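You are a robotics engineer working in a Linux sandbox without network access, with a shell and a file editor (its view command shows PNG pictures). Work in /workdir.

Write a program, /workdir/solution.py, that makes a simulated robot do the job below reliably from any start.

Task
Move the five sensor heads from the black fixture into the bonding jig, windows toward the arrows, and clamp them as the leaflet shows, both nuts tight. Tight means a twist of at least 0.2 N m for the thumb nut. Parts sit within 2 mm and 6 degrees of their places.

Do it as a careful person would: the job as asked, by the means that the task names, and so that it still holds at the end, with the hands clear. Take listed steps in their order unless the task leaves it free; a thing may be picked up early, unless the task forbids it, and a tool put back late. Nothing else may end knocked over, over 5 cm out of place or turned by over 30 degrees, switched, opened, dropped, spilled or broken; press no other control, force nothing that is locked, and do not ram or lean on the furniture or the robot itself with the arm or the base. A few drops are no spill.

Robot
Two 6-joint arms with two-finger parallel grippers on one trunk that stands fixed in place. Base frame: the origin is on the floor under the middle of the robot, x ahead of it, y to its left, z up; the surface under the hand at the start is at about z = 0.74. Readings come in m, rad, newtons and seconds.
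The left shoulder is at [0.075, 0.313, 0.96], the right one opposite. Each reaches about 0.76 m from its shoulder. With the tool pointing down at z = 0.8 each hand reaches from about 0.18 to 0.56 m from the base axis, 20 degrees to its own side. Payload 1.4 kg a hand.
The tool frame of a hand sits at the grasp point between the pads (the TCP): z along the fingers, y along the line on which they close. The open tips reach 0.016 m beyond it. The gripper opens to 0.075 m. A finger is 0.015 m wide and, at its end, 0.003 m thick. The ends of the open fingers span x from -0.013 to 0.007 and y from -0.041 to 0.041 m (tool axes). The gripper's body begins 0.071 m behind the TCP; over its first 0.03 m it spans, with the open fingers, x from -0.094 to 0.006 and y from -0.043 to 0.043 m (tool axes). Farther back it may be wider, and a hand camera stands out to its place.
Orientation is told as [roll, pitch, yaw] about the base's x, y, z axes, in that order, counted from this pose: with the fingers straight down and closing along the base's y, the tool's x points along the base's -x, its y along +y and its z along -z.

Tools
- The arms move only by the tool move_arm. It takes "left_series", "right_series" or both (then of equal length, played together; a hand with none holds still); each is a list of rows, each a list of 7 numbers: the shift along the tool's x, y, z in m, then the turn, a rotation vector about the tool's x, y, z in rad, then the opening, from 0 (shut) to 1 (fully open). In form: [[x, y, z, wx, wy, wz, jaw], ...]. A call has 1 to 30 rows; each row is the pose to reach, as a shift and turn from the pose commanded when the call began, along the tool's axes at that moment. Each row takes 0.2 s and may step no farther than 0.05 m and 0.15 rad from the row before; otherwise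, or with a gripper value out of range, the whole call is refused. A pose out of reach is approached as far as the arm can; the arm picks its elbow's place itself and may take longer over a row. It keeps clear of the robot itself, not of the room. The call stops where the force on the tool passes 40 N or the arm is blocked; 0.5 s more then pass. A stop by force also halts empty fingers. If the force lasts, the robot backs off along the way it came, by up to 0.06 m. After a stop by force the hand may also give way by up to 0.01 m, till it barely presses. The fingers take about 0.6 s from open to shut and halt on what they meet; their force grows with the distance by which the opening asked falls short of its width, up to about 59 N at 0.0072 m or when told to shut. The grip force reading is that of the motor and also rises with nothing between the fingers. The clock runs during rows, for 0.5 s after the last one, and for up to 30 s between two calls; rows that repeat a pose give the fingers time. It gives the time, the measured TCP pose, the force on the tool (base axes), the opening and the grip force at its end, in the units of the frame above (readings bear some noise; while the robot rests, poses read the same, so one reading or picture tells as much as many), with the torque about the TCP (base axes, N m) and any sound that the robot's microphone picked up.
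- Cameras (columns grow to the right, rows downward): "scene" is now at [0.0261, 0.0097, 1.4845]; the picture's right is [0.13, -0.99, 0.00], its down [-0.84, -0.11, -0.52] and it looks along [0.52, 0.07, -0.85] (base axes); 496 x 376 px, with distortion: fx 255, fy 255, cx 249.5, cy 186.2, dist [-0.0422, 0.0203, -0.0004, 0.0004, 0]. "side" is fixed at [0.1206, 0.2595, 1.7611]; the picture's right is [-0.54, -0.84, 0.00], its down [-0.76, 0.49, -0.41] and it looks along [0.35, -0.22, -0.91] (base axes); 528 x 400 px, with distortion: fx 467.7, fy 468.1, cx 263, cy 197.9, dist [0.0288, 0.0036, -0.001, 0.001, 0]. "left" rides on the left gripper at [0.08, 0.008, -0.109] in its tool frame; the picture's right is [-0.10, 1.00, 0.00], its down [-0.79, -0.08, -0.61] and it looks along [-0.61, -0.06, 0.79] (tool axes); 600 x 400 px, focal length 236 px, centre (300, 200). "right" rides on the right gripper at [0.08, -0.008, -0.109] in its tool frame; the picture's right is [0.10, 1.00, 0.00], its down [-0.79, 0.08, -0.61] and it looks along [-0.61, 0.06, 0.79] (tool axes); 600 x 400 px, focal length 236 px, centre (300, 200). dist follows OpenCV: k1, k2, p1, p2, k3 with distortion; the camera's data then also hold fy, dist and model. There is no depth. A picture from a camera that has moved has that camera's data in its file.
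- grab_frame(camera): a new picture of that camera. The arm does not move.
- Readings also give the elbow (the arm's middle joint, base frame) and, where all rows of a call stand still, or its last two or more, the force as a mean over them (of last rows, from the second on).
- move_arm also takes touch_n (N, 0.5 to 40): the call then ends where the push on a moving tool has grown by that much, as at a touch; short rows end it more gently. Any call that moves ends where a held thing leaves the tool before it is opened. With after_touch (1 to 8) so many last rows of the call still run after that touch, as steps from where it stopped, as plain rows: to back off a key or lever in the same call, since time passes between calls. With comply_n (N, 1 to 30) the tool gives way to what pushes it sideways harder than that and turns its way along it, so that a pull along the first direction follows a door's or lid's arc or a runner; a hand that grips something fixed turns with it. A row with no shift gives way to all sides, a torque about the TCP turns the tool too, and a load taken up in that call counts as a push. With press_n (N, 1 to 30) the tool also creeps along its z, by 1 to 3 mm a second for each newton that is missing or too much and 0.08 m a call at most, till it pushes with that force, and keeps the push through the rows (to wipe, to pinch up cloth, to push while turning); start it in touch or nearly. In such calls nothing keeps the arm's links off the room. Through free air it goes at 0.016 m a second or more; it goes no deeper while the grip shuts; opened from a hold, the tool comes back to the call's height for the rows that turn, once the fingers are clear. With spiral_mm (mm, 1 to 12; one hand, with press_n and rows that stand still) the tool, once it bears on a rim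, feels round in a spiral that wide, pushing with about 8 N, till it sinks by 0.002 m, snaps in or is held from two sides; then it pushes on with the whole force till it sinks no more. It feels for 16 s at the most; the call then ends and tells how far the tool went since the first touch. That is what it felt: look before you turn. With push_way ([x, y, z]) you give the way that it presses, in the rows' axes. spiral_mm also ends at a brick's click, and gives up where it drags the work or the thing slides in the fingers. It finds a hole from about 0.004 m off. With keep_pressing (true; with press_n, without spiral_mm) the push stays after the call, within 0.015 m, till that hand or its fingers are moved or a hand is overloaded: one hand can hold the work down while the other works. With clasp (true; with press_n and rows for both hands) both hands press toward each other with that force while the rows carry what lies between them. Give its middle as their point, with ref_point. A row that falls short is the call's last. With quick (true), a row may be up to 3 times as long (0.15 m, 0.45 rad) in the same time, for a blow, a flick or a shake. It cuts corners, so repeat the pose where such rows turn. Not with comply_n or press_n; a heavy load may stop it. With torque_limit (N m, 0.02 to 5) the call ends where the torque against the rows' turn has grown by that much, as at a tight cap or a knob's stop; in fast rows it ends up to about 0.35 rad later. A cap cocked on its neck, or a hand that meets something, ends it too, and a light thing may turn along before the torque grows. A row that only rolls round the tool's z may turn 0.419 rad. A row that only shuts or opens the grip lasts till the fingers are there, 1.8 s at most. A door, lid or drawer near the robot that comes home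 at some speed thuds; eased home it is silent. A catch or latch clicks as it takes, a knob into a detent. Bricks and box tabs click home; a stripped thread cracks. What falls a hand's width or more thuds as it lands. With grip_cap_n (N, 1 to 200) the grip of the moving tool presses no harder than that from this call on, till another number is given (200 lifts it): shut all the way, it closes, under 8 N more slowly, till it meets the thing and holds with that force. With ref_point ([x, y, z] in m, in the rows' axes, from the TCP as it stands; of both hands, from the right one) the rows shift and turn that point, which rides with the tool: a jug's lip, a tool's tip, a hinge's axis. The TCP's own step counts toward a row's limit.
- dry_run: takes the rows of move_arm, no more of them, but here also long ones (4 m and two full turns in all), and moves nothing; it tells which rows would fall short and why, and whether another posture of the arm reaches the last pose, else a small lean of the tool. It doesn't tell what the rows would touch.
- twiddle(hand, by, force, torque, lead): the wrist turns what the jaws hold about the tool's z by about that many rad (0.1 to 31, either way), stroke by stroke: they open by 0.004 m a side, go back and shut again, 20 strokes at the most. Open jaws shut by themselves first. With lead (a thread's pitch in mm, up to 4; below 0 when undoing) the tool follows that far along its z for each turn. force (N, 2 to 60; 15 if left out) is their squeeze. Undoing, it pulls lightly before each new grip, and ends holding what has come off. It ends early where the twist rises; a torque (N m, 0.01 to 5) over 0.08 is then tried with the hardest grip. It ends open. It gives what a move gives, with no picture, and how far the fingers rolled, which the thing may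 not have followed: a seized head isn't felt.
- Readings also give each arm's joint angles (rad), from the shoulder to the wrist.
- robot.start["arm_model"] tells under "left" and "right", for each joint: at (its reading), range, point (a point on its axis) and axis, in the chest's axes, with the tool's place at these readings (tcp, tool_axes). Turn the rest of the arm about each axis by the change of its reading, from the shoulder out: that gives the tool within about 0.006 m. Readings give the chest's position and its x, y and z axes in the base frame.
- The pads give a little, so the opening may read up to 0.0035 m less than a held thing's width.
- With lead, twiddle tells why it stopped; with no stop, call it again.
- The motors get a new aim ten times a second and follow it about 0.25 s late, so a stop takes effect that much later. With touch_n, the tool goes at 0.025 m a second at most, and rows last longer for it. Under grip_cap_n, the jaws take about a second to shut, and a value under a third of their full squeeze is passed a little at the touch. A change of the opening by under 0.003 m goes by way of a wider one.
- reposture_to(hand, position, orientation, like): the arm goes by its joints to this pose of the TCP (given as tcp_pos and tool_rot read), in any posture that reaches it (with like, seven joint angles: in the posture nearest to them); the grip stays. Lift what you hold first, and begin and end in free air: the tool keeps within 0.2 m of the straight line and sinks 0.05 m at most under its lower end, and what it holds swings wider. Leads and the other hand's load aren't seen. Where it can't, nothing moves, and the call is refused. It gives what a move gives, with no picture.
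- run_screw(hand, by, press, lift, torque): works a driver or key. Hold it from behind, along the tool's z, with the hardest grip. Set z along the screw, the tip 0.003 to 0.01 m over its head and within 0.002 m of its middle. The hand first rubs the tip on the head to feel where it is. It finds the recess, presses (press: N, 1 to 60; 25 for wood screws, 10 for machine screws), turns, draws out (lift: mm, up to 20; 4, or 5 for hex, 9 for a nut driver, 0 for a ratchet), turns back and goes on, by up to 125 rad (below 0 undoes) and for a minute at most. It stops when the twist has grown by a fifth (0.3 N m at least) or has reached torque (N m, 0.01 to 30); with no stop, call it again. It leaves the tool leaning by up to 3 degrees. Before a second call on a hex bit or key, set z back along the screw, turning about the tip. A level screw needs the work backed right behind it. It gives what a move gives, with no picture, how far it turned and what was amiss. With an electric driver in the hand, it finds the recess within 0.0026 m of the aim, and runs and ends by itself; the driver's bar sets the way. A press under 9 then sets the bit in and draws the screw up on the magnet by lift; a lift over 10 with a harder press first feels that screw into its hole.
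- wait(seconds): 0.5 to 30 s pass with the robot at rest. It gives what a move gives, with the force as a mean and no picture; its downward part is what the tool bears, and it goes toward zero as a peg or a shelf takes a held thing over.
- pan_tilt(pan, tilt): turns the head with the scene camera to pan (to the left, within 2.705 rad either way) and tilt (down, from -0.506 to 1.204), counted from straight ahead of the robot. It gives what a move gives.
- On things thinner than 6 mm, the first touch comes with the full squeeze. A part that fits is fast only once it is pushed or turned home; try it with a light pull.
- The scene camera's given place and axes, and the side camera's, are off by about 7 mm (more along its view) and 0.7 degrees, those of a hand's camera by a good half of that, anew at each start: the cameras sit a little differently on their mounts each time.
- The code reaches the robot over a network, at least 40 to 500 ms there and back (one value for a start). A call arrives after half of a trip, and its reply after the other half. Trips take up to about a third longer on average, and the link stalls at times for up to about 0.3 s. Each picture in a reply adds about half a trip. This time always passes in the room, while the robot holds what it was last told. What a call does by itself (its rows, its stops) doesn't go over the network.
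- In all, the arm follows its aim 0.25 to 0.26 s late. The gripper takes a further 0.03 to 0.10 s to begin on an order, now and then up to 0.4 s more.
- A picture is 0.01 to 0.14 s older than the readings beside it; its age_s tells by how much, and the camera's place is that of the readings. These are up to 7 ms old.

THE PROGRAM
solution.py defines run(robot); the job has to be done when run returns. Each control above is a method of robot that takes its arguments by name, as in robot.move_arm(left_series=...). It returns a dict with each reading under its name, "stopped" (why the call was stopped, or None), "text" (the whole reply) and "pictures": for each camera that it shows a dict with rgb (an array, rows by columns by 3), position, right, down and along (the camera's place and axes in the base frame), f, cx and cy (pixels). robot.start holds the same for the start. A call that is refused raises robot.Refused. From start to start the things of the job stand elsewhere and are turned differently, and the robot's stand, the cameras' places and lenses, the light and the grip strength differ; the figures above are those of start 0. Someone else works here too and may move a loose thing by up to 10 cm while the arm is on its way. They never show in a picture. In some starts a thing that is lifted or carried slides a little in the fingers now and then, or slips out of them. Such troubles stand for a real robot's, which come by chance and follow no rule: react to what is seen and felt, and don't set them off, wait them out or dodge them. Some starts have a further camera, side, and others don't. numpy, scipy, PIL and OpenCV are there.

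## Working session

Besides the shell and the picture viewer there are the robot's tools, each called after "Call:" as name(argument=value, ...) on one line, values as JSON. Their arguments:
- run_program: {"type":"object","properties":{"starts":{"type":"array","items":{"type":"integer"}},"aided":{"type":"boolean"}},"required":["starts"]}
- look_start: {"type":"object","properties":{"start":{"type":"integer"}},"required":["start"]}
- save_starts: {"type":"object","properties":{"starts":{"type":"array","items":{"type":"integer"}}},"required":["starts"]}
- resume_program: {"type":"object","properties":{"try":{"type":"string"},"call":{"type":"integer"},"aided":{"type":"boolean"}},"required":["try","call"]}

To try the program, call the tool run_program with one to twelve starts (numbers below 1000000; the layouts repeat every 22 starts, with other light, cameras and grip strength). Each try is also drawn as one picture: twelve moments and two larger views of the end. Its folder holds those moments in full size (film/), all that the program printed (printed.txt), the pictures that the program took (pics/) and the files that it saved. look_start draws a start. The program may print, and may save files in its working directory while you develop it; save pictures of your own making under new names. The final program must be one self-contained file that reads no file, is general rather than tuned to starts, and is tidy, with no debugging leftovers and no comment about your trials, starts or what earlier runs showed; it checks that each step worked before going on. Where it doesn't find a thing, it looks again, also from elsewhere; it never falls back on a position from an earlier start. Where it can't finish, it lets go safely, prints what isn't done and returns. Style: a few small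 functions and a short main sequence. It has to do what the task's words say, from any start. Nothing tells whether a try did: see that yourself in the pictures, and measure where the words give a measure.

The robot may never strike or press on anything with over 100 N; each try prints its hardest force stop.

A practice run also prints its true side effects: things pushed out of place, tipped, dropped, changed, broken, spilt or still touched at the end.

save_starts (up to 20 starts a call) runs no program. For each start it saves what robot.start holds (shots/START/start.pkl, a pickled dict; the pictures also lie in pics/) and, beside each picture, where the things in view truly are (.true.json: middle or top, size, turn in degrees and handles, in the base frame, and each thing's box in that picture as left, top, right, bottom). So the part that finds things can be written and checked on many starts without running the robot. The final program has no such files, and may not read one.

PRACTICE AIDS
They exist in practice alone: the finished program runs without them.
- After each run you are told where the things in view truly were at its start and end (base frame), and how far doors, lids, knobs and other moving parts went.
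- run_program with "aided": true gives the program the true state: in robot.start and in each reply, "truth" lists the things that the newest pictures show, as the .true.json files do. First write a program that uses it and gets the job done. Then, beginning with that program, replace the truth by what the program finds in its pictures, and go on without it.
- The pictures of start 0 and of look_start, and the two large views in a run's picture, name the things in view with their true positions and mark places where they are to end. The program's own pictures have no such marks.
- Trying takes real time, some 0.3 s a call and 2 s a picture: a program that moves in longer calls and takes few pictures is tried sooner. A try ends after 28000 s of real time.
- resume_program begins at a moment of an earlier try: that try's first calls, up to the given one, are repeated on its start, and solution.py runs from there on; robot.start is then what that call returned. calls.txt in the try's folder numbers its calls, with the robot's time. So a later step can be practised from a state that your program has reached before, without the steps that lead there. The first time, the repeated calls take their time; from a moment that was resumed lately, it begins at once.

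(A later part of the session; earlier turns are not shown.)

```bash
cd /workdir && cat src/h_handle.py
```

```text
# ---------------------------------------------------------------- looking closely

LEANING = 8.5 * DEG


def settled(T):
    """A part's pose, set upright unless it clearly leans."""
    return T if tilt(T) > LEANING else flat(*T[:3, 3], heading(T))


def level_under(T):
    """The height of what a part rests on; one that leans stands on an edge."""
    return T[2, 3] - 7 * MM * np.sin(tilt(T))


def locate(arm, picture, thing, span, turns=(0,), doubt=None):
    """Finds a part in a hand's picture, near where it lay and at that level; tells whether it is there.
    Where it fits poorly, the part may have come to lean, or to lie flat again."""
    kind, level = thing.kind, level_under(thing.pose)
    doubt = np.array(doubt or (span / 4 / MM, span / 4 / MM, .1 if arm.fixed else .6))
    loose = 2 if tilt(thing.pose) > LEANING else .05
    guesses = [settled(thing.pose) @ pose(turn=turn * EZ) for turn in turns]
    T, share = picture.find(kind, guesses, span, spread(doubt, np.array([loose, loose, 10])))
    if share < kind.likeness + .22 and kind is not BAR:
        middle = pose(kind.size * EZ / 2)
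        guesses = [flat(*T[:2, 3], 0, heading(T)) @ middle @ pose(turn=(x, y, 0)) @ inv(middle)
                   for x, y in [(0, 0), *circle(13 * DEG, n=7)]]
        guesses = [pose((level - level_under(X)) * EZ) @ X for X in guesses]
        other, better = picture.find(kind, guesses, .005, spread(doubt + (1, 1, 0), np.array([5, 5, 10])))
        note('leaning', kind=kind.name, flat=share, better=better, tilt=tilt(other) / DEG)
        if better > max(share, kind.likeness) + .15 and max(tilt(other), tilt(T)) > LEANING:
            T, share = other, better
    note('locate', kind=kind.name, T=T, before=thing.pose, share=share, cam=picture.camera)
    if share > kind.likeness:
        lift = pose((level - level_under(T)) * EZ)
        thing.pose, thing.rough, arm.fix = settled(lift @ T), False, lift @ arm.fix
    return share > kind.likeness


def inspect(bench, thing):
    """Takes a close look at a part and its neighbours."""
    arm, place = bench.nearest(thing), thing.pose[:3, 3].copy()
    arm.other.park()
    arm.travel(viewpoint(arm, place, 0, .1, .19, .2), jaw=OPEN)
    near = [thing, *(other for other in bench.loose if other is not thing and norm(other.pose[:3, 3] - place) < .045)]
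    picture = bench.look(arm, *near)
    for other in near:
        locate(arm, picture, other, .016, other.kind.headings)
    if thing.rough:
        raise Trouble(f"the {thing.kind.name} is not where it was")
    shift = pose((place - thing.pose[:3, 3]) * (not arm.fixed))
    for other in near:
        other.pose = other.pose if other.rough else shift @ other.pose


def examine(bench, arm, thing):
    """Finds a part on the jig from two sides, which tells its height and its tilt too; tells whether it is there."""
    kind, mark, pictures, A, b = thing.kind, thing.kind.size * EZ * .9, [], [], []
    arm.other.park()
    for turn, lean in (-.6, .1), (.6, .4), (0, .3), (-.8, .5):
        arm.travel(viewpoint(arm, thing.pose[:3, 3], turn, lean, .15, .2), jaw=OPEN)
        picture = bench.look(arm, thing)
        if arm.fixed and (locate(arm, picture, thing, .004) or locate(arm, picture, thing, .014, kind.headings)):
            pictures.append(picture)
            ray = apply(thing.pose, mark) - picture.camera[:3, 3]
            A.append(np.cross(ray / norm(ray), np.eye(3)))
            b.append(A[-1] @ picture.camera[:3, 3])
        if len(pictures) == 2:
            T = pose(np.linalg.lstsq(np.vstack(A), np.concatenate(b))[0] - apply(thing.pose, mark)) @ thing.pose
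            T, matched = picture.fit(kind.edges, T, spread(2, 5), (3, 2, 1.5, 1.5), pose(mark), others=pictures[:1])
            note('joint', T=T, share=matched.mean())
            if matched.mean() > kind.likeness:
                thing.pose = T
                return True
            del pictures[0], A[0], b[0]
    return False


def in_hand(arm, picture):
    """Where the held part is, and the line of sight to it. A picture hardly tells its distance, so that is kept."""
    kind, T, eye = arm.held.kind, arm.tool @ arm.hold, picture.camera[:3, 3]
    sight = apply(T, kind.size * EZ / 2) - eye
    ray = sight / norm(sight)
    if kind is BAR:
        seen, share = picture.find(kind, [T], .008, spread(np.array([3, 1, 2]), np.array([.5, 3, 1])))
    else:
        side = np.cross(arm.tool[:3, 1], ray) / norm(np.cross(arm.tool[:3, 1], ray))
        about = inv(T) @ pose(eye + sight, Rotation.from_matrix(np.c_[side, np.cross(ray, side), ray]).as_rotvec())
        seen, share = picture.find(kind, [T], .008, spread(np.array([2, 1, .02]), np.array([.5, 1.2, .5])), about)
    note('inhand', kind=kind.name, T=seen, before=T, share=share, cam=picture.camera, moved=tw(inv(T) @ seen))
    if share < .5:
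        raise Trouble(f"the {kind.name} is not to be seen between the fingers")
    return seen, ray


# ---------------------------------------------------------------- picking and placing

RISE = 10 * MM


def line_up(arm, aim, tolerance, rise):
    """Nudges a hand, about rise above the pose that aim tells after each look, until its shoulder alone
    can lower it to there."""
    for leeway in 1, 1.2, 1.5, 1.8, 2.1, 2.5, 3, 4, 6:
        goal, about = aim()
        if arm.tool[2, 3] - goal[2, 3] < rise - 6 * MM:
            arm.lift(goal[2, 3] + rise - arm.tool[2, 3])
        step, off = arm.correction(goal, tolerance, about)
        note('line', off=off, step=step, height=arm.tool[2, 3] - goal[2, 3])
        if off < leeway:
            return goal
        arm.nudge(step)
    raise Trouble(f"the {arm.side} hand does not come to its aim")


def above(arm, T, height):
    """The pose from which the shoulder alone lowers the tool by height to T."""
    return arm.fix @ arm.model(arm.swing(arm.joints(T), T[2, 3] + height))[0]


def come_beside(bench, arm, thing, grip):
    """Brings the open fingers down on both sides of a part."""
    def sight():
        found = locate(arm, bench.look(arm, thing), thing, .012, doubt=(1.5, 1.5, .2) if arm.fixed else None)
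        if kind is NUT:
            thing.pose = thing.pose @ pose(turn=heading(inv(thing.pose) @ arm.tool @ inv(grip.take)) * EZ)
        return found

    def aim():
        if not sight():
            raise Trouble(f"the {kind.name} is not where it was")
        return thing.pose @ grip.take, pose(PINCH)

    def height():
        if not sight() and grip.lean < 45 * DEG:
            raise Trouble(f"the {kind.name} is not between the fingers")
        note('depth', high=(arm.tool - thing.pose @ grip.take)[2, 3], miss=tw(inv(arm.tool) @ thing.pose @ grip.take))
        return (arm.tool - thing.pose @ grip.take)[2, 3]

    kind, rise = thing.kind, thing.kind.size[2] - grip.height + 8 * MM
    lowest = -1.4 * MM if kind is HEAD or kind is not NUT and thing in bench.on_jig else -5 * MM
    arm.grip = grip
    arm.other.park()
    arm.travel(above(arm, thing.pose @ grip.take, rise), jaw=grip.opening(arm, thing.pose @ grip.take))
    for _ in range(5):
        arm.sink_to(line_up(arm, aim, spread(np.array([1.2, 1, 1.2]), np.array([3, 4, 2.5])), rise)[2, 3])
        high = height()
        for k in range(3):
            if high < lowest:
                arm.sink(high, arm.command if k else None)
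                high = height()
        if lowest < high < 1.9 * MM:
            return
        arm.lift(rise - high)
    raise Trouble(f"the fingers do not come down beside the {kind.name}")


def pick(bench, thing, move):
    """Takes a part up and learns how it sits in the hand. A rolled hand follows its lower finger down as it shuts."""
    arm, grip, kind, thing.pose = move.arm, move.grip, thing.kind, move.source
    arm.mishaps += 1
    come_beside(bench, arm, thing, grip)
    if grip.rolled:
        arm.set_gap(grip.width + 4 * MM)
        arm.bear(MM)
    arm.set_gap(grip.width - kind.squeeze)
    note('shut', gap=arm.gap, force=arm.robot.last[arm.side + '_finger_force'])
    if not -2.5 * MM < arm.gap - grip.width < 1 * MM:
        raise Trouble(f"the fingers did not shut on the {kind.name}")
    miss = twist(inv(arm.tool @ pose(PINCH)) @ thing.pose @ grip.take @ pose(PINCH))
    arm.held, bench.on_jig = thing, [other for other in bench.on_jig if other is not thing]
    arm.hold = pose(PINCH) @ pose(miss[:3] * (1, 0, 1), miss[4] * EY) @ pose(-PINCH) @ inv(grip.keep)
    arm.mishaps = arm.other.mishaps = 0
    note('held', miss=miss / spread(1, 1), fixed=arm.fixed)
    arm.lift(.014)


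def release(arm):
    """Lets the held part go; on a pad the squeeze is eased off first, so that it does not spring from its seat."""
    kind, arm.held = arm.held.kind, None
    easing = np.arange(arm.jaw, arm.gap + 3 * MM, 3.2 * MM)[1:] if kind is PAD else []
    for gap in *easing, arm.grip.opening(arm, arm.tool):
        arm.set_gap(gap)
    arm.lift(.016)


def hover(arm, T, height=None):
    """Carries the held part to a little above T."""
    arm.travel(above(arm, T @ inv(arm.hold), RISE + 3 * MM), height or arm.grip.carry)


def put_down(arm, T):
    """Sets the held part down on the table."""
    arm.hold = inv(arm.grip.keep)
    hover(arm, T)
    arm.bear((arm.tool - T @ inv(arm.hold))[2, 3])
    arm.held.pose, arm.held.rough = arm.tool @ arm.hold, True
    release(arm)


def lower(bench, arm, T, tolerance, beyond):
    """Lines the held part up with T and lowers it to there, and lightly on; tells where it has come to rest."""
    def aim():
        seen = in_hand(arm, bench.look(arm))[0]
        return T @ inv(seen) @ arm.tool, inv(arm.tool) @ seen

    if norm((arm.tool @ arm.hold - T)[:2, 3]) > .02:
        hover(arm, T, .05)
    goal = line_up(arm, aim, tolerance, RISE)
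    arm.bear(arm.tool[2, 3] - goal[2, 3] + beyond)
    return in_hand(arm, bench.look(arm))


def gauging_spot(bench, arm, entry):
    """Where the held part can be rested on the jig beside its seat. A pad goes on the plate, lest it tip its head."""
    spots = [pose((x, 0, -entry[2, 3])) @ entry for x in (-.036, .036) if arm.held.kind is PAD]
    spot = easiest(arm, arm.grip, spots, arm.grip.keep, bench.solids(arm.held), np.inf)[1]
    return pose(4.5 * MM * EY) @ entry if spot is None else spot


def gauge(bench, arm, spot):
    """Rests the held part on a spot whose known height tells the part's distance from the camera."""
    for _ in range(3):
        T, ray = lower(bench, arm, spot, spread(np.array([1.5, 1.5 if spot[2, 3] < MM else 1, 1]), 3), 0)
        high = (T[2, 3] + apply(T, arm.held.kind.corners)[:, 2].min()) / 2 - spot[2, 3]
        note('gauge', high=high, miss=tw(inv(spot) @ T))
        if high > 5 * MM:
            break
        arm.hold = inv(arm.tool) @ pose(-ray * high / ray[2]) @ T
        arm.lift(RISE)
        if abs(high) < 2 * MM:
            return
    raise Trouble(f"the {arm.held.kind.name} does not come to rest on the jig")


def insert(bench, arm, seat):
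    """Sets the held part into its seat, trying a little to each side where it lands on the rim."""
    kind, odd = arm.held.kind, 0
    entry, turn = pose(kind.entry * EZ) @ seat, {BAR: (2, 1, .25), NUT: (1.5, 1.5, 20)}.get(kind, (3, 3, 1))
    offsets = [(0, 0), (-.7, 0), (.7, 0), (0, .7), (0, -.7), (-1.3, 0), (1.3, 0)]
    spot = entry if kind is BAR else gauging_spot(bench, arm, entry)
    hover(arm, spot)
    for k in range(12):
        if k % 6 == 0 and kind is not BAR:
            gauge(bench, arm, spot)
        aim = pose(np.r_[offsets[0], 0] * MM) @ entry
        T = lower(bench, arm, aim, spread(np.array([.4, .4, 1]), np.array(turn)), min(kind.entry, 3 * MM))[0]
        if kind is BAR and apply(T, kind.corners[::2])[:, 2].max() < entry[2, 3] - 3 * MM:
            arm.slide(pose(-3 * MM * EZ) @ seat @ inv(T) @ arm.tool, 3 * MM)
            T = in_hand(arm, bench.look(arm))[0]
        high = T[2, 3] - seat[2, 3]
        note('contact', high=high, miss=tw(inv(seat) @ T), aim=offsets[0])
        if -3 * MM < high < min(kind.entry * .5, 3 * MM) and norm(T[:2, 3] - seat[:2, 3]) < 2.5 * MM:
            arm.held.pose = flat(*seat[:3, 3], heading(seat))
            bench.on_jig.append(arm.held)
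            return release(arm)
        if norm(T[:2, 3] - aim[:2, 3]) < .6 * MM:
            offsets.append(offsets.pop(0))
        arm.lift(kind.entry + RISE - high)
        odd += kind is PAD and not -3 * MM < high < kind.entry + 1.3 * MM
        if odd > 1:
            break
    raise Trouble(f"the {kind.name} does not go into its seat")


def let_go(bench, arm):
    """Frees a hand after a step has failed. What it still holds goes to a free spot; what it has lost over
    the jig is taken to lie below."""
    thing = arm.held
    if thing and abs(arm.gap - arm.grip.width) < 3 * MM:
        spots = [T for spot in itertools.islice(free_spots(bench, thing), 24) for T in thing.kind.alike(spot)]
        spot = easiest(arm, arm.grip, spots, arm.grip.keep, bench.solids(thing), np.inf)[1]
        if spot is None:
            raise Trouble(f"there is no room for the {thing.kind.name}")
        put_down(arm, spot)
    elif thing:
        T, arm.held = arm.tool @ arm.hold, None
        level = bench.scenery.level(*T[:2, 3], [other.body() for other in bench.on_jig])
        thing.pose = flat(*T[:2, 3], min(level, T[2, 3]), heading(T))
        if outside(solid(JIG_BLOCKS[0]), T[:3, 3] * (1, 1, 0)) < MM:
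            bench.on_jig.append(thing)
    if arm.grip and arm.tool[2, 3] < .07 and (arm.astray or arm.jaw < arm.grip.width):
        arm.set_gap(arm.grip.opening(arm, arm.tool))
    if arm.astray:
        arm.park()


# ---------------------------------------------------------------- turning the nuts

BAR_TOP = 31.5 * MM
SLIPPING, TIGHT, JAMMED = .38, .52, .8


def stroke(arm, nut):
    """A grip for turning a nut, and the headings of the longest clockwise stroke that the arm has room for."""
    x, y = nut.pose[:2, 3] - arm.root[:2, 3]
    for half, lean in itertools.product(np.arange(1.5, .2, -.25), (20, 25, 30, 35)):
        grip, yaws = Grip(NUT, 0, lean * DEG, 0, 2 * MM, 0), np.arctan2(y, x) + np.arange(half, -half - .01, -.125)
        if all((arm.room(flat(*nut.pose[:3, 3], yaw) @ grip.keep) > (.15, .15, .2, .15, .15, .15)).all() for yaw in yaws):
            return grip, yaws
    raise Trouble("the thumb nut is out of reach")


def follow_nut(bench, arm, nut, stud):
    """Finds how far down its stud a nut has come."""
    picture = bench.look(arm, nut)
    if not locate(arm, picture, nut, .006):
        raise Trouble("the thumb nut is not to be seen on its stud")
    ray = apply(nut.pose, .012 * EZ) - picture.camera[:3, 3]
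    nut.pose = flat(*stud, nut.pose[2, 3] + ray[2] * (stud - nut.pose[:2, 3]) @ ray[:2] / (ray[:2] @ ray[:2]))


def turn_nut(arm, path, down):
    """Grips a nut and takes the tool along a path, in short parts once the nut is down on the bar.
    Tells whether the twist rose enough, or rose until the fingers slipped."""
    arm.set_gap(0)
    peak, rows = 0, 2 if down else 12
    for k in range(1, len(path), rows):
        arm.follow([arm.joints(T) for T in path[k:k + rows]])
        note('twist', torque=arm.torque, gap=arm.gap, lag=(arm.command - arm.q) * 1000)
        if arm.torque > (TIGHT if down else JAMMED) or down and peak > max(arm.torque, SLIPPING):
            return True
        peak = max(peak, arm.torque)
    return False


def turn_down(bench, nut, tight):
    """Turns a nut down its stud, stroke by stroke, until it nearly meets the bar or until it is tight on it."""
    arm, stud = bench.nearest(nut), np.array([0, np.sign(nut.pose[1, 3]) * STUDS[1] * MM])
    if not examine(bench, arm, nut):
        raise Trouble("the thumb nut is not to be seen on its stud")
    grip, yaws = stroke(arm, nut)
    nut.pose, lead = flat(*stud, nut.pose[2, 3], yaws[0]), np.zeros(3)
    come_beside(bench, arm, nut, grip)
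    follow_nut(bench, arm, nut, stud)
    for _ in range(int(70 / np.ptp(yaws))):
        path = [flat(*nut.pose[:3, 3] - 1.5 * MM * EZ, yaw) @ grip.keep for yaw in yaws]
        done = not tight and nut.pose[2, 3] < BAR_TOP + .9 * MM or turn_nut(arm, path, nut.pose[2, 3] < BAR_TOP + 1.7 * MM)
        arm.set_gap(grip.width + 11 * MM)
        if done:
            break
        arm.follow([arm.joints(pose(lead + 1.5 * MM * EZ) @ T) for T in path[-2::-1]])
        follow_nut(bench, arm, nut, stud)
        miss = (flat(*nut.pose[:3, 3], yaws[0]) @ grip.keep - arm.tool)[:3, 3]
        lead = np.clip(lead + .7 * miss, -6 * MM, 6 * MM)
        note('stroke', z=nut.pose[2, 3] * 1000, miss=miss * 1000, fixed=arm.fixed)
    arm.lift(.018)
    if not (done and examine(bench, arm, nut) and nut.pose[2, 3] < BAR_TOP + 1.6 * MM):
        raise Trouble("the thumb nut does not come down on the bar")
    note('tight', T=nut.pose, done=done, tight=tight)
```

```bash
cd /workdir && cat src/i_main.py src/g_bench.py
```

```text
# ---------------------------------------------------------------- the job

SEATS = [*((HEAD, flat(0, y * MM, 3.85 * MM)) for y in POCKETS), *((PAD, flat(0, y * MM, 9.8 * MM)) for y in POCKETS),
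         (BAR, flat(0, 0, 20.8 * MM, np.pi / 2)), *((NUT, flat(0, y * MM, 38 * MM)) for y in STUDS)]
BAR_SEAT, NUT_SEATS = 10, (11, 12)


def fetch(bench, thing):
    """Moves a part from behind the jig to its front, if it is the bar or if the loaded jig would be in the way."""
    inspect(bench, thing)
    spots, solids = list(itertools.islice(free_spots(bench, thing), 8)), bench.solids(thing)
    loaded = solid((block(26, 240, 0, 46) if thing.kind is NUT else block(26, 170, 0, 21)) * MM)
    now, later = (Move(bench.arms, thing.kind, thing.pose, spots, solids + more) for more in ([], [loaded]))
    note('early', what=thing.kind.name, at=thing.pose, now=now.cost, later=later.cost)
    if now.arm and (thing.kind is BAR or later.cost > min(now.cost + .5, 4)):
        note('plan', move=now, thing=thing)
        pick(bench, thing, now)
        put_down(now.arm, now.target)


def take_stock(bench):
    """Looks over the jig and the table, and fetches what is hard to reach, the bar first."""
    review(bench)
    bench.survey()
    behind = [thing for thing in bench.loose if thing.kind is not HEAD and thing.pose[0, 3] > .055]
    if not all([attempt(bench, fetch, thing) for thing in sorted(behind, key=lambda thing: thing.kind is not BAR)]):
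        raise Trouble("not all parts are within easy reach")


def choose(bench, kind, seat):
    """The handiest part of a kind that can be taken, and its next move; one that is astray on the jig comes first."""
    bench.survey()
    strays = [thing for thing in bench.on_jig if thing.kind is kind and thing.seat is None]
    alike = [thing for thing in bench.loose if thing.kind is kind or {thing.kind, kind} == {PAD, NUT}]
    alike.sort(key=lambda thing: (thing.kind is not kind, norm(thing.pose[:2, 3] - seat[:2, 3] + (.1, 0))))
    trouble = Trouble(f"no {kind.name} is to be seen")
    for thing in strays + alike:
        try:
            if thing not in strays:
                thing.kind = kind
                inspect(bench, thing)
            return thing, plan(bench, thing, seat)
        except Trouble as why:
            note('skip', why=str(why))
            trouble = why
    raise trouble


def sits(thing, seat):
    """Whether a part sits right in a seat. The bar's tilt is told only along its length."""
    kind, T = thing.kind, thing.pose
    miss, turn = (T - seat)[:3, 3], wrapped(heading(T) - heading(seat), 2 * np.pi / len(kind.turns))
    misses = norm(miss[:2]) / MM, miss[2] / MM, abs(turn) / DEG, (abs(T[2, 0]) if kind is BAR else tilt(T)) / DEG
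    if misses[0] < 15: note('seated', what=kind.name, miss=miss * 1000, turn=turn / DEG, tilt=misses[3])
    return np.less(misses, {BAR: (4, 1.5, 2, 2), NUT: (4, 3, 180, 8)}.get(kind, (1.7, .9, 4.5, 4))).all()


def check(bench, thing):
    """Looks which seat a part on the jig sits right in, if any. A stray that is not to be seen is forgotten."""
    astray, thing.seat = thing.seat is None, None
    if examine(bench, bench.nearest(thing), thing):
        thing.seat = next((k for k, (kind, seat) in enumerate(SEATS) if kind is thing.kind and sits(thing, seat)), None)
        thing.pose = settled(thing.pose)
    elif astray:
        bench.on_jig.remove(thing)
    note('trouble' if thing.seat is None else 'fine', why=f'STRAY {thing.kind.name} {tw(thing.pose).round(1)} {thing in bench.on_jig}')


def review(bench):
    """Checks the strays, and the heads and pads that nothing lies on."""
    for thing in list(bench.on_jig):
        over = apply(thing.pose, (thing.kind.size[2] + 3 * MM) * EZ)
        bare = all(outside(solid(other.body()), over) > 2 * MM for other in bench.on_jig)
        if thing.seat is None or thing.seat < BAR_SEAT and bare:
            check(bench, thing)


def load(bench, k):
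    """Brings a part to its seat, by way of a free spot if need be, and sees that it sits there."""
    kind, seat = SEATS[k]
    thing, move = choose(bench, kind, seat)
    note('plan', move=move, thing=thing)
    pick(bench, thing, move)
    if move.target[2, 3] < 0:
        return put_down(move.arm, move.target)
    head = (bench.seated[k - 5].pose - seat)[:2, 3] if kind is PAD else np.zeros(2)
    insert(bench, move.arm, flat(*.7 * head, 0) @ move.target)
    thing.seat = k
    check(bench, thing)
    if thing.seat != k:
        raise Trouble(f"the {kind.name} does not sit right")


def attempt(bench, step, *args):
    """Frees the hands and takes a step; tells whether it worked."""
    try:
        for arm in bench.arms:
            let_go(bench, arm)
        step(bench, *args)
        note('mark', bench=bench)
        return True
    except (Trouble, bench.robot.Refused) as trouble:
        note('trouble', why=str(trouble)[:90])
        return False


def persist(bench, step, *args):
    return any(attempt(bench, step, *args) for _ in range(5))


def fill(bench, count):
    """Loads parts until the first count seats are taken; after a mishap it takes stock anew."""
    failures = np.zeros(count)
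    while empty := [k for k in range(count) if k not in bench.seated]:
        failures[empty[0]] += 1
        if failures.max() > 9:
            raise Trouble(f"no {SEATS[empty[0]][0].name} comes to its seat")
        if not attempt(bench, load, empty[0]):
            attempt(bench, take_stock)


def clamp(bench):
    """Runs one nut down to the bar, so that the bar stays level; then tightens the other, and the first."""
    first, second = (bench.seated[k] for k in NUT_SEATS)
    for nut, tight in (first, False), (second, True), (first, True):
        if not persist(bench, turn_down, nut, tight):
            raise Trouble("a thumb nut is not tight")


def run(robot):
    bench = None
    try:
        bench = Bench(robot)
        persist(bench, take_stock)
        fill(bench, BAR_SEAT)
        persist(bench, review)
        fill(bench, len(SEATS))
        clamp(bench)
        print("Done: five sensor heads are clamped in the jig, and both nuts are tight.")
    except (Trouble, robot.Refused) as trouble:
        missing = [kind.name for k, (kind, _) in enumerate(SEATS) if not bench or k not in bench.seated]
        counts = "".join(f"{missing.count(name)} x {name} not in place; " for name in dict.fromkeys(missing))
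        print(f"Not done ({trouble}): {counts}the nuts are not both tight.")
    if bench:
        persist(bench, Bench.park)
# ---------------------------------------------------------------- the bench

class Bench:
    """The two arms and all that is known about the table."""

    def __init__(self, robot):
        self.robot, self.on_jig, self.loose = robot, [], []
        self.arms = left, right = Arm(robot, "left"), Arm(robot, "right")
        left.other, right.other = right, left
        self.park()
        for pan, tilt in (0, 1.0), (0, .85), (.3, 1.0), (-.3, 1.0):
            robot.pan_tilt(pan=pan, tilt=tilt)
            shot = robot.grab_frame(camera="scene")["pictures"]["scene"]
            jig = find_jig(Picture(shot, inv(flat(.5, 0, .74 - TABLE)) @ camera_pose(shot)))
            if jig is not None:
                break
        else:
            raise Trouble("the jig is not to be seen")
        world = inv(flat(.5, 0, .74 - TABLE) @ jig)
        self.camera = world @ camera_pose(shot)
        self.scenery = Scenery(TopView(Picture(shot, self.camera)))
        for arm in self.arms:
            arm.root = flat(*(world @ flat(0, 0, .74 - TABLE))[:2, 3], TABLE - .74, heading(world)) @ arm.base
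            calibrate(arm)
            arm.park()

    @property
    def seated(self):
        return {thing.seat: thing for thing in self.on_jig if thing.seat is not None}

    def park(self):
        for arm in self.arms:
            arm.park()

    def nearest(self, thing):
        return min(self.arms, key=lambda arm: norm(arm.root[:2, 3] - thing.pose[:2, 3]))

    def survey(self):
        """Finds the loose parts with the scene camera."""
        self.park()
        view = TopView(Picture(self.robot.grab_frame(camera="scene")["pictures"]["scene"], self.camera))
        self.loose = [thing for thing in self.scenery.parts(view) if not self.in_jig(thing)]
        note('survey', loose=[(t.kind.name, t.pose) for t in self.loose])

    def in_jig(self, thing):
        eye = self.camera[:3, 3]
        middle = apply(thing.pose, thing.kind.size * EZ * .6)
        return any(hidden(solid(other.body()), eye, middle[None], 2 * MM)[0] for other in self.on_jig)

    def solids(self, but):
        scenery = self.scenery
        things = [thing.body() for thing in self.on_jig + self.loose if thing is not but]
        return [solid(body) for body in scenery.blocks + scenery.rims + scenery.leaflet + things]

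    def look(self, arm, *at):
        """A picture by a hand's camera, of some things; where it shows the jig, that tells where the tool is."""
        arm.fix, shot = np.eye(4), arm.grab()
        others = [thing.body() for thing in self.on_jig + self.loose if thing not in (*at, arm.held)]
        fixture = self.scenery.blocks[len(JIG_BLOCKS):][:1]
        held = [apply(arm.tool @ arm.hold, arm.held.kind.corners)] if arm.held else []
        jig, matched = arm.picture(shot, others + held + fixture).fit(JIG_EDGES, np.eye(4), spread(1.5, .5), about=arm.tool)
        arm.fixed = matched.mean() > .6 and matched.sum() > 60
        if arm.fixed:
            tool = inv(jig) @ arm.tool
            if matched.sum() > 200:
                arm.learn(tool)
            arm.fix = tool @ inv(arm.tool)
        note('look', side=arm.side, tool=arm.tool, cam=arm.tool @ arm.mount, gap=arm.gap, fixed=arm.fixed, share=matched.mean(), count=matched.sum())
        return arm.picture(shot, others)
```

```bash
cd /workdir && cat src/a_geom.py src/c_arm.py src/d_cal.py
```

```text
"""Loads five sensor heads into the bonding jig and clamps them: heads, pads, bar, thumb nuts.

All places are told in the jig's frame: the origin is the middle of its plate's top, the arrows
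point along -x, z is up. Poses are 4 x 4 matrices; units are m, rad, N and s.
"""
import itertools

import cv2
import numpy as np
from numpy.linalg import inv, norm
from scipy.spatial import ConvexHull
from scipy.spatial.transform import Rotation

MM, DEG = 1e-3, np.pi / 180
EX, EY, EZ = np.eye(3)
TABLE = -12 * MM


class Trouble(Exception):
    """A step did not work."""


# ---------------------------------------------------------------- geometry

def pose(shift=(0, 0, 0), turn=(0, 0, 0)):
    T = np.eye(4)
    T[:3, :3], T[:3, 3] = cv2.Rodrigues(np.array(turn, float))[0], shift
    return T


def twist(T):
    """The shift and rotation vector of a pose."""
    return np.r_[T[:3, 3], Rotation.from_matrix(T[:3, :3]).as_rotvec()]


def apply(T, points):
    return np.asarray(points) @ T[:3, :3].T + T[:3, 3]


def carried(T):
    """Turns a small motion of a frame into that of a frame that rides on it at T."""
    R = T[:3, :3].T
    return np.block([[R, R @ np.cross(np.eye(3), T[:3, 3]).T], [0 * R, R]])


def flat(x, y, z, yaw=0.0):
    return pose((x, y, z), yaw * EZ)


def heading(T):
    return np.arctan2(T[1, 0], T[0, 0])


def tilt(T):
    return np.arctan2(np.hypot(T[0, 2], T[1, 2]), T[2, 2])


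def wrapped(angle, period=2 * np.pi):
    return (angle + period / 2) % period - period / 2


def downward(yaw, lean=0.0, roll=0.0):
    """A tool that points down, leant away from its camera and rolled sideways."""
    return pose(turn=yaw * EZ) @ pose(turn=roll * EX) @ pose(turn=(np.pi - lean) * EY)


def spread(shift, turn):
    """Six tolerances from mm and degrees, each given for all axes or for x, y, z."""
    return np.r_[np.ones(3) * shift * MM, np.ones(3) * turn * DEG]

# ---------------------------------------------------------------- the arms

LINKS = [(0, 0, 0), (.02, 0, 0), (0, 0, .264), (-.06, 0, .245), (0, 0, .074), (0, 0, 0)]
AXES = np.array([EZ, EY, EY, EY, EX, EZ])
REACH = np.array([.044, 0, .16635])
LOWEST, HIGHEST = np.array([-2, -1.5, .58, -1.52, -1.5, -2.04]), np.array([2, 2, 3, 1.52, 1.5, 2.04])
SHOULDER = np.eye(6)[1]
BIAS = np.array([0, -6, -5, 0, -2, 0]) * 1e-3
FRICTION = np.array([8, 0, 16, 17, 14, 16]) * 1e-3
STICTION = np.array([15, 44, 25, 24, 22, 23]) * 1e-3
FINE = np.array([1.5, 1.5, 1.5, .9, .9, 2]) * 1e-3
PLAY = np.array([2.6, .5, .7, .3, 1.6, 1.3]) * 1e-3
ERRORS = np.r_[[.01, .01, .01, .06, .05, .03], [.03] * 6, spread(1, .7), spread(np.array([15, 15, 3]), np.array([.3, .3, 1.5]))]


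def forward(q):
    """The tool's pose at joint angles q, and how it moves (in its own axes) with each joint."""
    T, joints = np.eye(4), []
    for link, axis, angle in zip(LINKS, AXES, q):
        T = T @ pose(link, axis * angle)
        joints.append(np.r_[T[:3, 3], T[:3, :3] @ axis])
    T = T @ pose(REACH)
    places, axes = np.hsplit(np.array(joints), 2)
    return T, np.hstack([np.cross(axes, T[:3, 3] - places) @ T[:3, :3], axes @ T[:3, :3]]).T


def backward(T):
    """The joint angles of a tool pose, elbow up; out of reach, the arm is stretched toward it."""
    x, y, z = T[:3, 3] - T[:3, :3] @ REACH
    yaw = np.arctan2(y, x)
    M = flat(0, 0, 0, -yaw) @ T
    pitch = np.arctan2(M[0, 2], M[2, 2]) % (2 * np.pi)
    out, up = np.hypot(x, y) - .02 - .074 * np.sin(pitch), z - .074 * np.cos(pitch)
    upper, fore, crook = .264, np.hypot(.06, .245), np.arctan2(.06, .245)
    bend = np.arccos(np.clip((out ** 2 + up ** 2 - upper ** 2 - fore ** 2) / (2 * upper * fore), -1, 1))
    bend = max(bend, LOWEST[2] + .04 - crook)
    shoulder = np.arctan2(out, up) - np.arctan2(fore * np.sin(bend), upper + fore * np.cos(bend))
    elbow = bend + crook
    return np.array([yaw, shoulder, elbow, pitch - shoulder - elbow, -np.arcsin(M[1, 2]), np.arctan2(M[1, 0], M[1, 1])])


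def friction(q):
    """How far each joint trails its command; the shoulder does so the more, the farther the arm reaches."""
    return FRICTION + SHOULDER * .064 * np.hypot(*forward(q)[0][:2, 3])


def levers(q):
    """How far the weight of the hand hangs out from each joint."""
    T, J = forward(q)
    return -(T[:3, :3] @ (carried(pose((-.03, 0, -.1))) @ J)[:3])[2]


OPEN = .075
TIP = np.array([7, 0, 15.5]) * MM
FINGER = np.array([(x, y, z) for z, back, thick in ((16, -4, 3), (0, -20, 7), (-22, -45, 15), (-60, -94, 26))
                   for x in (back, 7) for y in (0, thick)]) * MM
PALM = np.array(list(itertools.product((-94, 7), (-50, 50), (-62, -130)))) * MM
CAMERA = block(24, 24, -24, 0) * MM


def tap(step):
    """How far beyond its friction a joint is tapped to move it by step."""
    return step + np.sqrt(step * .006)


def camera_pose(data):
    axes = Rotation.from_matrix(np.array([data["right"], data["down"], data["along"]]).T)
    return pose(data["position"], axes.as_rotvec())


def fingers(gap):
    return [(FINGER + (0, gap / 2, 0)) * (1, side, 1) for side in (-1, 1)]


class Arm:
    """An arm with its hand camera. It learns from pictures of the jig where its tool truly is."""

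    def __init__(self, robot, side):
        self.robot, self.side, self.sign = robot, side, 1 if side == "left" else -1
        self.base = pose((.06, .3 * self.sign, .96))
        self.root, self.errors, self.fix, self.views = self.base, np.zeros(len(ERRORS)), np.eye(4), []
        self.other, self.held, self.grip, self.fixed, self.rest = None, None, None, False, None
        self.jaw, self.command, self.astray, self.mishaps = OPEN, None, True, 0
        self.stiction = np.outer((1, 1), STICTION)
        self.read(robot.start)
        self.mount = inv(self.base @ forward(self.q)[0]) @ camera_pose(robot.start["pictures"][side])

    def read(self, reply):
        """Takes over a reply's readings; the tool's pose adds digits to the joint angles."""
        a = np.array(reply[self.side + "_joint angles"])
        q = np.array([-self.sign * a[0], a[1], a[3], a[4], -self.sign * (a[5] - np.pi / 2), -self.sign * a[6]])
        turn = Rotation.from_euler("xyz", reply[self.side + "_tool_rot"]).as_rotvec()
        T, J = forward(q)
        miss = twist(inv(self.base @ T) @ pose(reply[self.side + "_tcp_pos"], turn) @ downward(0))
        w = np.array([5, 5, 5, 1, 1, 1.])
        self.q = q + np.linalg.lstsq(np.vstack([J * w[:, None], np.eye(6)]), np.r_[w * miss, np.zeros(6)])[0]
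        push = 0 if self.command is None else self.command - self.q - BIAS
        self.link = self.q - PLAY * np.clip(push / friction(self.q), -1, 1)
        self.gap, self.torque = reply[self.side + "_finger_gap"], reply[self.side + "_wrist_torque"][2]
        self.stopped = reply["stopped"] or ("out of reach" in reply["text"] and "out of reach")

    # where the tool is

    def model(self, link):
        """The tool's true pose, and how it changes with the joints and with the arm's errors."""
        offset, sag, hand, stand = self.errors.reshape(4, 6)
        lever, X = levers(link), pose(hand[:3], hand[3:])
        T, J = forward(link + offset + sag * lever)
        J = carried(X) @ J
        return self.root @ pose(stand[:3], stand[3:]) @ T @ X, J, np.hstack([J, J * lever, np.eye(6), carried(T @ X)])

    def learn(self, tool):
        """Fits the arm's errors to one more pose at which the tool was seen."""
        if all(np.abs(self.link - link).max() > .05 for link, _ in self.views):
            self.views.append((self.link, tool))
            w = 1 / spread(.7, .2)
            for _ in range(2):
                A, b = [np.diag(1 / ERRORS)], [-self.errors / ERRORS]
                for link, seen in self.views:
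                    T, _, change = self.model(link)
                    A.append(change * w[:, None])
                    b.append(twist(inv(T) @ seen) * w)
                self.errors += np.linalg.lstsq(np.vstack(A), np.concatenate(b))[0]

    @property
    def tool(self):
        return self.fix @ self.model(self.link)[0]

    def joints(self, T):
        """The joint angles that put the tool at T."""
        offset, sag, hand, stand = self.errors.reshape(4, 6)
        q = backward(inv(self.fix @ self.root @ pose(stand[:3], stand[3:])) @ T @ inv(pose(hand[:3], hand[3:])))
        return q - offset - sag * levers(q)

    def room(self, T):
        """How far each joint is from its limits with the tool at T; toward the middle, the trunk sets the limit."""
        offset, _, hand, stand = self.errors.reshape(4, 6)
        q = backward(inv(self.root @ pose(stand[:3], stand[3:])) @ T @ pose(-hand[:3], -hand[3:])) - offset * (1, 1, 0, 1, 1, 1)
        return np.r_[1.12 + self.sign * q[0], np.minimum(q - LOWEST, HIGHEST - q)[1:]]

    def grab(self):
        return self.robot.grab_frame(camera=self.side)["pictures"][self.side]

    def picture(self, data, bodies=()):
        hand = [solid(apply(self.tool, points)) for points in (*fingers(self.gap), PALM)]
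        return Picture(data, self.tool @ self.mount, [*hand, *map(solid, bodies)])

    # moving

    def send(self, commands, jaw=None, after=0, hold=2):
        """Commands the joints through a series of angles, and the jaws to a new gap after some of them.
        A stop changes what both arms are commanded to."""
        series = [np.r_[self.command, self.jaw]]
        for k, q in enumerate(np.clip(commands, LOWEST, HIGHEST)):
            before, gap = series[-1][:6], self.jaw if jaw is None or k < after else jaw
            step = twist(inv(forward(before)[0]) @ forward(q)[0])
            rows = max(norm(step[:3]) / .046, norm(step[3:]) / .14, np.abs(q - before).max() / .15)
            series += [np.r_[row, gap] for row in np.linspace(before, q, 2 + int(rows))[1:]]
        series = series[1:] + series[-1:] * hold
        for part in np.array_split(series, 1 + len(series) // 22):
            origin = inv(forward(self.command)[0])
            rows = [[*twist(origin @ forward(row[:6])[0]).tolist(), min(1.0, float(row[6]) / OPEN)] for row in part]
            reply = self.robot.move_arm(**{self.side + "_series": rows})
            self.command, self.jaw = part[-1, :6], part[-1, 6]
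            self.read(reply)
            if self.stopped:
                self.command, self.rest = self.q, self.q.copy()
                self.astray = self.other.astray = True
                raise Trouble(f"the {self.side} arm stopped: {self.stopped}")

    def follow(self, path, **options):
        """Takes the joints through a series of angles, leading each by its friction."""
        way = np.clip(np.diff([self.q, *path], axis=0) / .002, -1, 1)
        self.send(path + BIAS + way * [friction(q) for q in path], **options)
        self.rest = self.link + BIAS

    def line(self, start, end, step):
        """Joint angles that take the tool from start to end, round the shoulder and turning about the upright."""
        ends = []
        for T in start, end:
            x, y, z = T[:3, 3] - self.root[:3, 3]
            yaw, roll, pitch = Rotation.from_matrix(T[:3, :3] @ downward(0)[:3, :3]).as_euler("ZXY")
            bearing = np.arctan2(y, x)
            ends.append(np.array([np.hypot(x, y), z, bearing, wrapped(yaw - bearing), roll, -pitch]))
        n = 1 + int((np.abs(ends[1] - ends[0]) * (1, 1, .5, .3, .3, .3)).max() / step)
        return [self.joints(pose(self.root[:3, 3] + (r * np.cos(bearing), r * np.sin(bearing), z)) @
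                            downward(bearing + yaw, lean, roll))
                for r, z, bearing, yaw, roll, lean in np.linspace(*ends, n + 1)[1:]]

    def slide(self, T, step):
        self.follow(self.line(self.tool, T, step))

    def travel(self, T, height=.09, jaw=None):
        """Goes to T by way of a height that clears all on the table; only there do the jaws change."""
        stops = [self.tool, *(pose((0, 0, max(0, height - X[2, 3]))) @ X for X in (self.tool, T)), T]
        up, over, down = (self.line(a, b, step) for a, b, step in zip(stops, stops[1:], (.02, .035, .012)))
        self.follow(up + over + down, jaw=jaw, after=len(up) + 1, hold=3)

    def repost(self, T):
        """Goes to a pose of the readings by the joints, which also settles what is commanded."""
        q = backward(inv(self.base) @ T)
        like = [-self.sign * q[0], q[1], 0, q[2], q[3], np.pi / 2 - self.sign * q[4], -self.sign * q[5]]
        turn = Rotation.from_matrix((T @ inv(downward(0)))[:3, :3]).as_euler("xyz")
        reply = self.robot.reposture_to(hand=self.side, position=T[:3, 3].tolist(), orientation=turn.tolist(),
                                        like=list(map(float, like)))
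        self.command, self.astray = q, False
        self.read(reply)

    def park(self):
        """Goes out of the scene camera's view."""
        parking = pose((.19, .55 * self.sign, .96)) @ downward(self.sign * 1.0)
        if self.command is not None and norm(self.base @ forward(self.q)[0] - parking) > .2:
            self.travel(self.root @ inv(self.base) @ parking)
        if self.astray:
            self.repost(parking)

    def swing(self, link, height):
        """The joint angles at which the shoulder alone has brought the tool to some height."""
        for _ in range(3):
            T, J, _ = self.model(link)
            link = link + SHOULDER * (height - (self.fix @ T)[2, 3]) / (T[2, :3] @ J[:3, 1])
        return link

    def sink(self, depth, command=None):
        """Lowers or lifts the tool slowly by the shoulder alone, which keeps it true to its arc.
        It starts from rest, or goes on from a command that already leads the shoulder."""
        step = self.swing(self.link, self.tool[2, 3] - depth)[1] - self.link[1]
        if command is None:
            command = self.rest + np.sign(step) * friction(self.q) * SHOULDER
        self.send(np.linspace(command, command + step * SHOULDER, 2 + int(abs(step) / .007))[1:])
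        self.rest[1] = self.link[1] + BIAS[1]

    def sink_to(self, height):
        """Lowers the tool nearly to some height, and in short steps the rest of the way."""
        self.sink(self.tool[2, 3] - height - MM)
        for _ in range(5):
            if self.tool[2, 3] - height > 1.2 * MM:
                self.sink(min(self.tool[2, 3] - height, 2.5 * MM), self.command)

    def lift(self, height):
        """Lifts the tool by about some height, or more."""
        goal = self.tool[2, 3] + height
        self.sink(-height)
        for _ in range(2):
            if goal - self.tool[2, 3] > 2.5 * MM:
                self.sink(self.tool[2, 3] - goal, self.command)

    def bear(self, depth):
        """Lowers the tool by depth, and on by enough to be sure that it bears on what lies there."""
        self.sink(depth + 9 * friction(self.q)[1] ** 2)

    def set_gap(self, gap):
        """Eases off any push, then opens or shuts the jaws."""
        self.send([self.rest] * 4, jaw=gap, after=3, hold=4)

    def correction(self, goal, tolerance, about):
        """The joint steps after which the shoulder alone takes the tool to goal, by the wrist alone where that
        will do, and by how many tolerances it would miss now. These are for a frame that rides on the tool."""
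        T, J, _ = self.model(self.swing(self.link, goal[2, 3]))
        W = carried(about) / tolerance[:, None]
        miss, J = W @ twist(inv(self.fix @ T) @ goal), W @ J
        for moved in (0, 1, 0, 1, 1, 1), (1, 1, 0, 1, 1, 1):
            step = np.linalg.solve((J * moved).T @ (J * moved) + np.eye(6) / .3 ** 2, (J * moved).T @ miss)
            if norm(miss - J @ step) < .75:
                break
        return step * (1 - SHOULDER), norm(miss)

    def nudge(self, step, taps=2):
        """Moves some joints by a small step, in short taps that just break their friction."""
        goal = self.link + step
        for least in (FINE, *[2 * FINE] * (taps - 1)):
            before = self.link
            way = np.sign(goal - before) * (np.abs(goal - before) > least) * (np.abs(step) > FINE)
            if not way.any():
                break
            miss, side = (goal - before) * way, ((way > 0).astype(int), np.arange(6))
            start = np.where(way, before + BIAS, self.rest)
            self.send(start + way * np.array([self.stiction[side] + tap(miss), miss]), hold=0)
            self.rest = np.where(way, self.link + BIAS, self.rest)
            self.stiction[side] += np.clip(tap(miss) - tap((way * (self.link - before)).clip(0)), -.006, .006) / 2
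# ---------------------------------------------------------------- calibration

def viewpoint(arm, target, turn=0.0, lean=.2, distance=.2, above=.12):
    """A tool pose from which the camera sees target beside the fingers, turned from straight out.
    The hand stays higher than the studs and nuts."""
    x, y = np.asarray(target[:2]) - arm.root[:2, 3]
    for turn, lean, distance in np.linspace((turn, lean, distance), (turn / 3, .8, distance + .08), 12):
        T = downward(np.arctan2(y, x) + turn, lean)
        sight = (T @ arm.mount)[:3, :3] @ (0, -above - .12, 1)
        T[:3, 3] = target - apply(T, arm.mount[:3, 3]) - sight * distance
        T[:3, 3] += sight * max(0, 60 * MM - apply(T, np.vstack([*fingers(OPEN), PALM]))[:, 2].min()) / sight[2]
        if arm.room(T).min() > .12:
            break
    return T


def find_fingertips(arm, shots):
    """Corrects the camera's place on the hand by where the open fingers end in its pictures."""
    grey = np.max([shot["rgb"][140:230, 190:410] for shot in shots], axis=(0, 3)).astype(float)
    tips = []
    for k, half in enumerate(np.hsplit(cv2.resize(grey, None, fx=4, fy=4, interpolation=cv2.INTER_CUBIC), 2)):
        level = .45 * np.percentile(half[:60], 25) + .55 * np.percentile(half[-60:], 10)
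        labels = cv2.connectedComponents((half < level).astype(np.uint8))[1]
        v, u = np.nonzero(labels == np.bincount(labels[-1])[1:].argmax() + 1)
        tips.append(((u[v < v.min() + 8].mean() + .5) / 4 + 189.5 + 110 * k, v.min() / 4 + 139.5))
    rays = np.c_[(np.array(tips) - (shots[0]["cx"], shots[0]["cy"])) / shots[0]["f"], (1, 1)] @ arm.mount[:3, :3].T
    depths = np.linalg.lstsq((rays * [[-1], [1]]).T, (arm.gap + 4 * MM) * EY)[0]
    arm.mount[:3, 3] = TIP - depths @ rays / 2


def calibrate(arm):
    """Looks at the jig from several sides, to learn where the fingers and the camera truly are."""
    tour = []
    for turn, lean, distance in ((-.4, .3, .26), (-.9, .2, .2), (-.4, .6, .2), (0, .15, .19), (.5, .5, .21), (1.1, .3, .2)):
        arm.travel(viewpoint(arm, np.zeros(3), -arm.sign * turn, lean, distance), jaw=OPEN)
        tour.append((arm.link, arm.grab()))
    find_fingertips(arm, [shot for _, shot in tour])
    for arm.link, shot in tour:
        picture, fits = arm.picture(shot), []
        for a, b in itertools.product(range(-2, 3) if len(arm.views) < 2 else (-.5, 0, .5), repeat=2):
            guess = picture.camera @ pose(turn=(a * .05, b * .05, 0)) @ inv(picture.camera)
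            fits.append(picture.fit(JIG_EDGES, guess, spread(20, 6), (12, 12, 8, 4, 2, 1.5)))
        jig, matched = max(fits, key=lambda fit: fit[1].sum())
        if matched.mean() > .65:
            arm.learn(inv(jig) @ arm.tool)
    if len(arm.views) < 4:
        raise Trouble(f"the {arm.side} camera does not find the jig")
```

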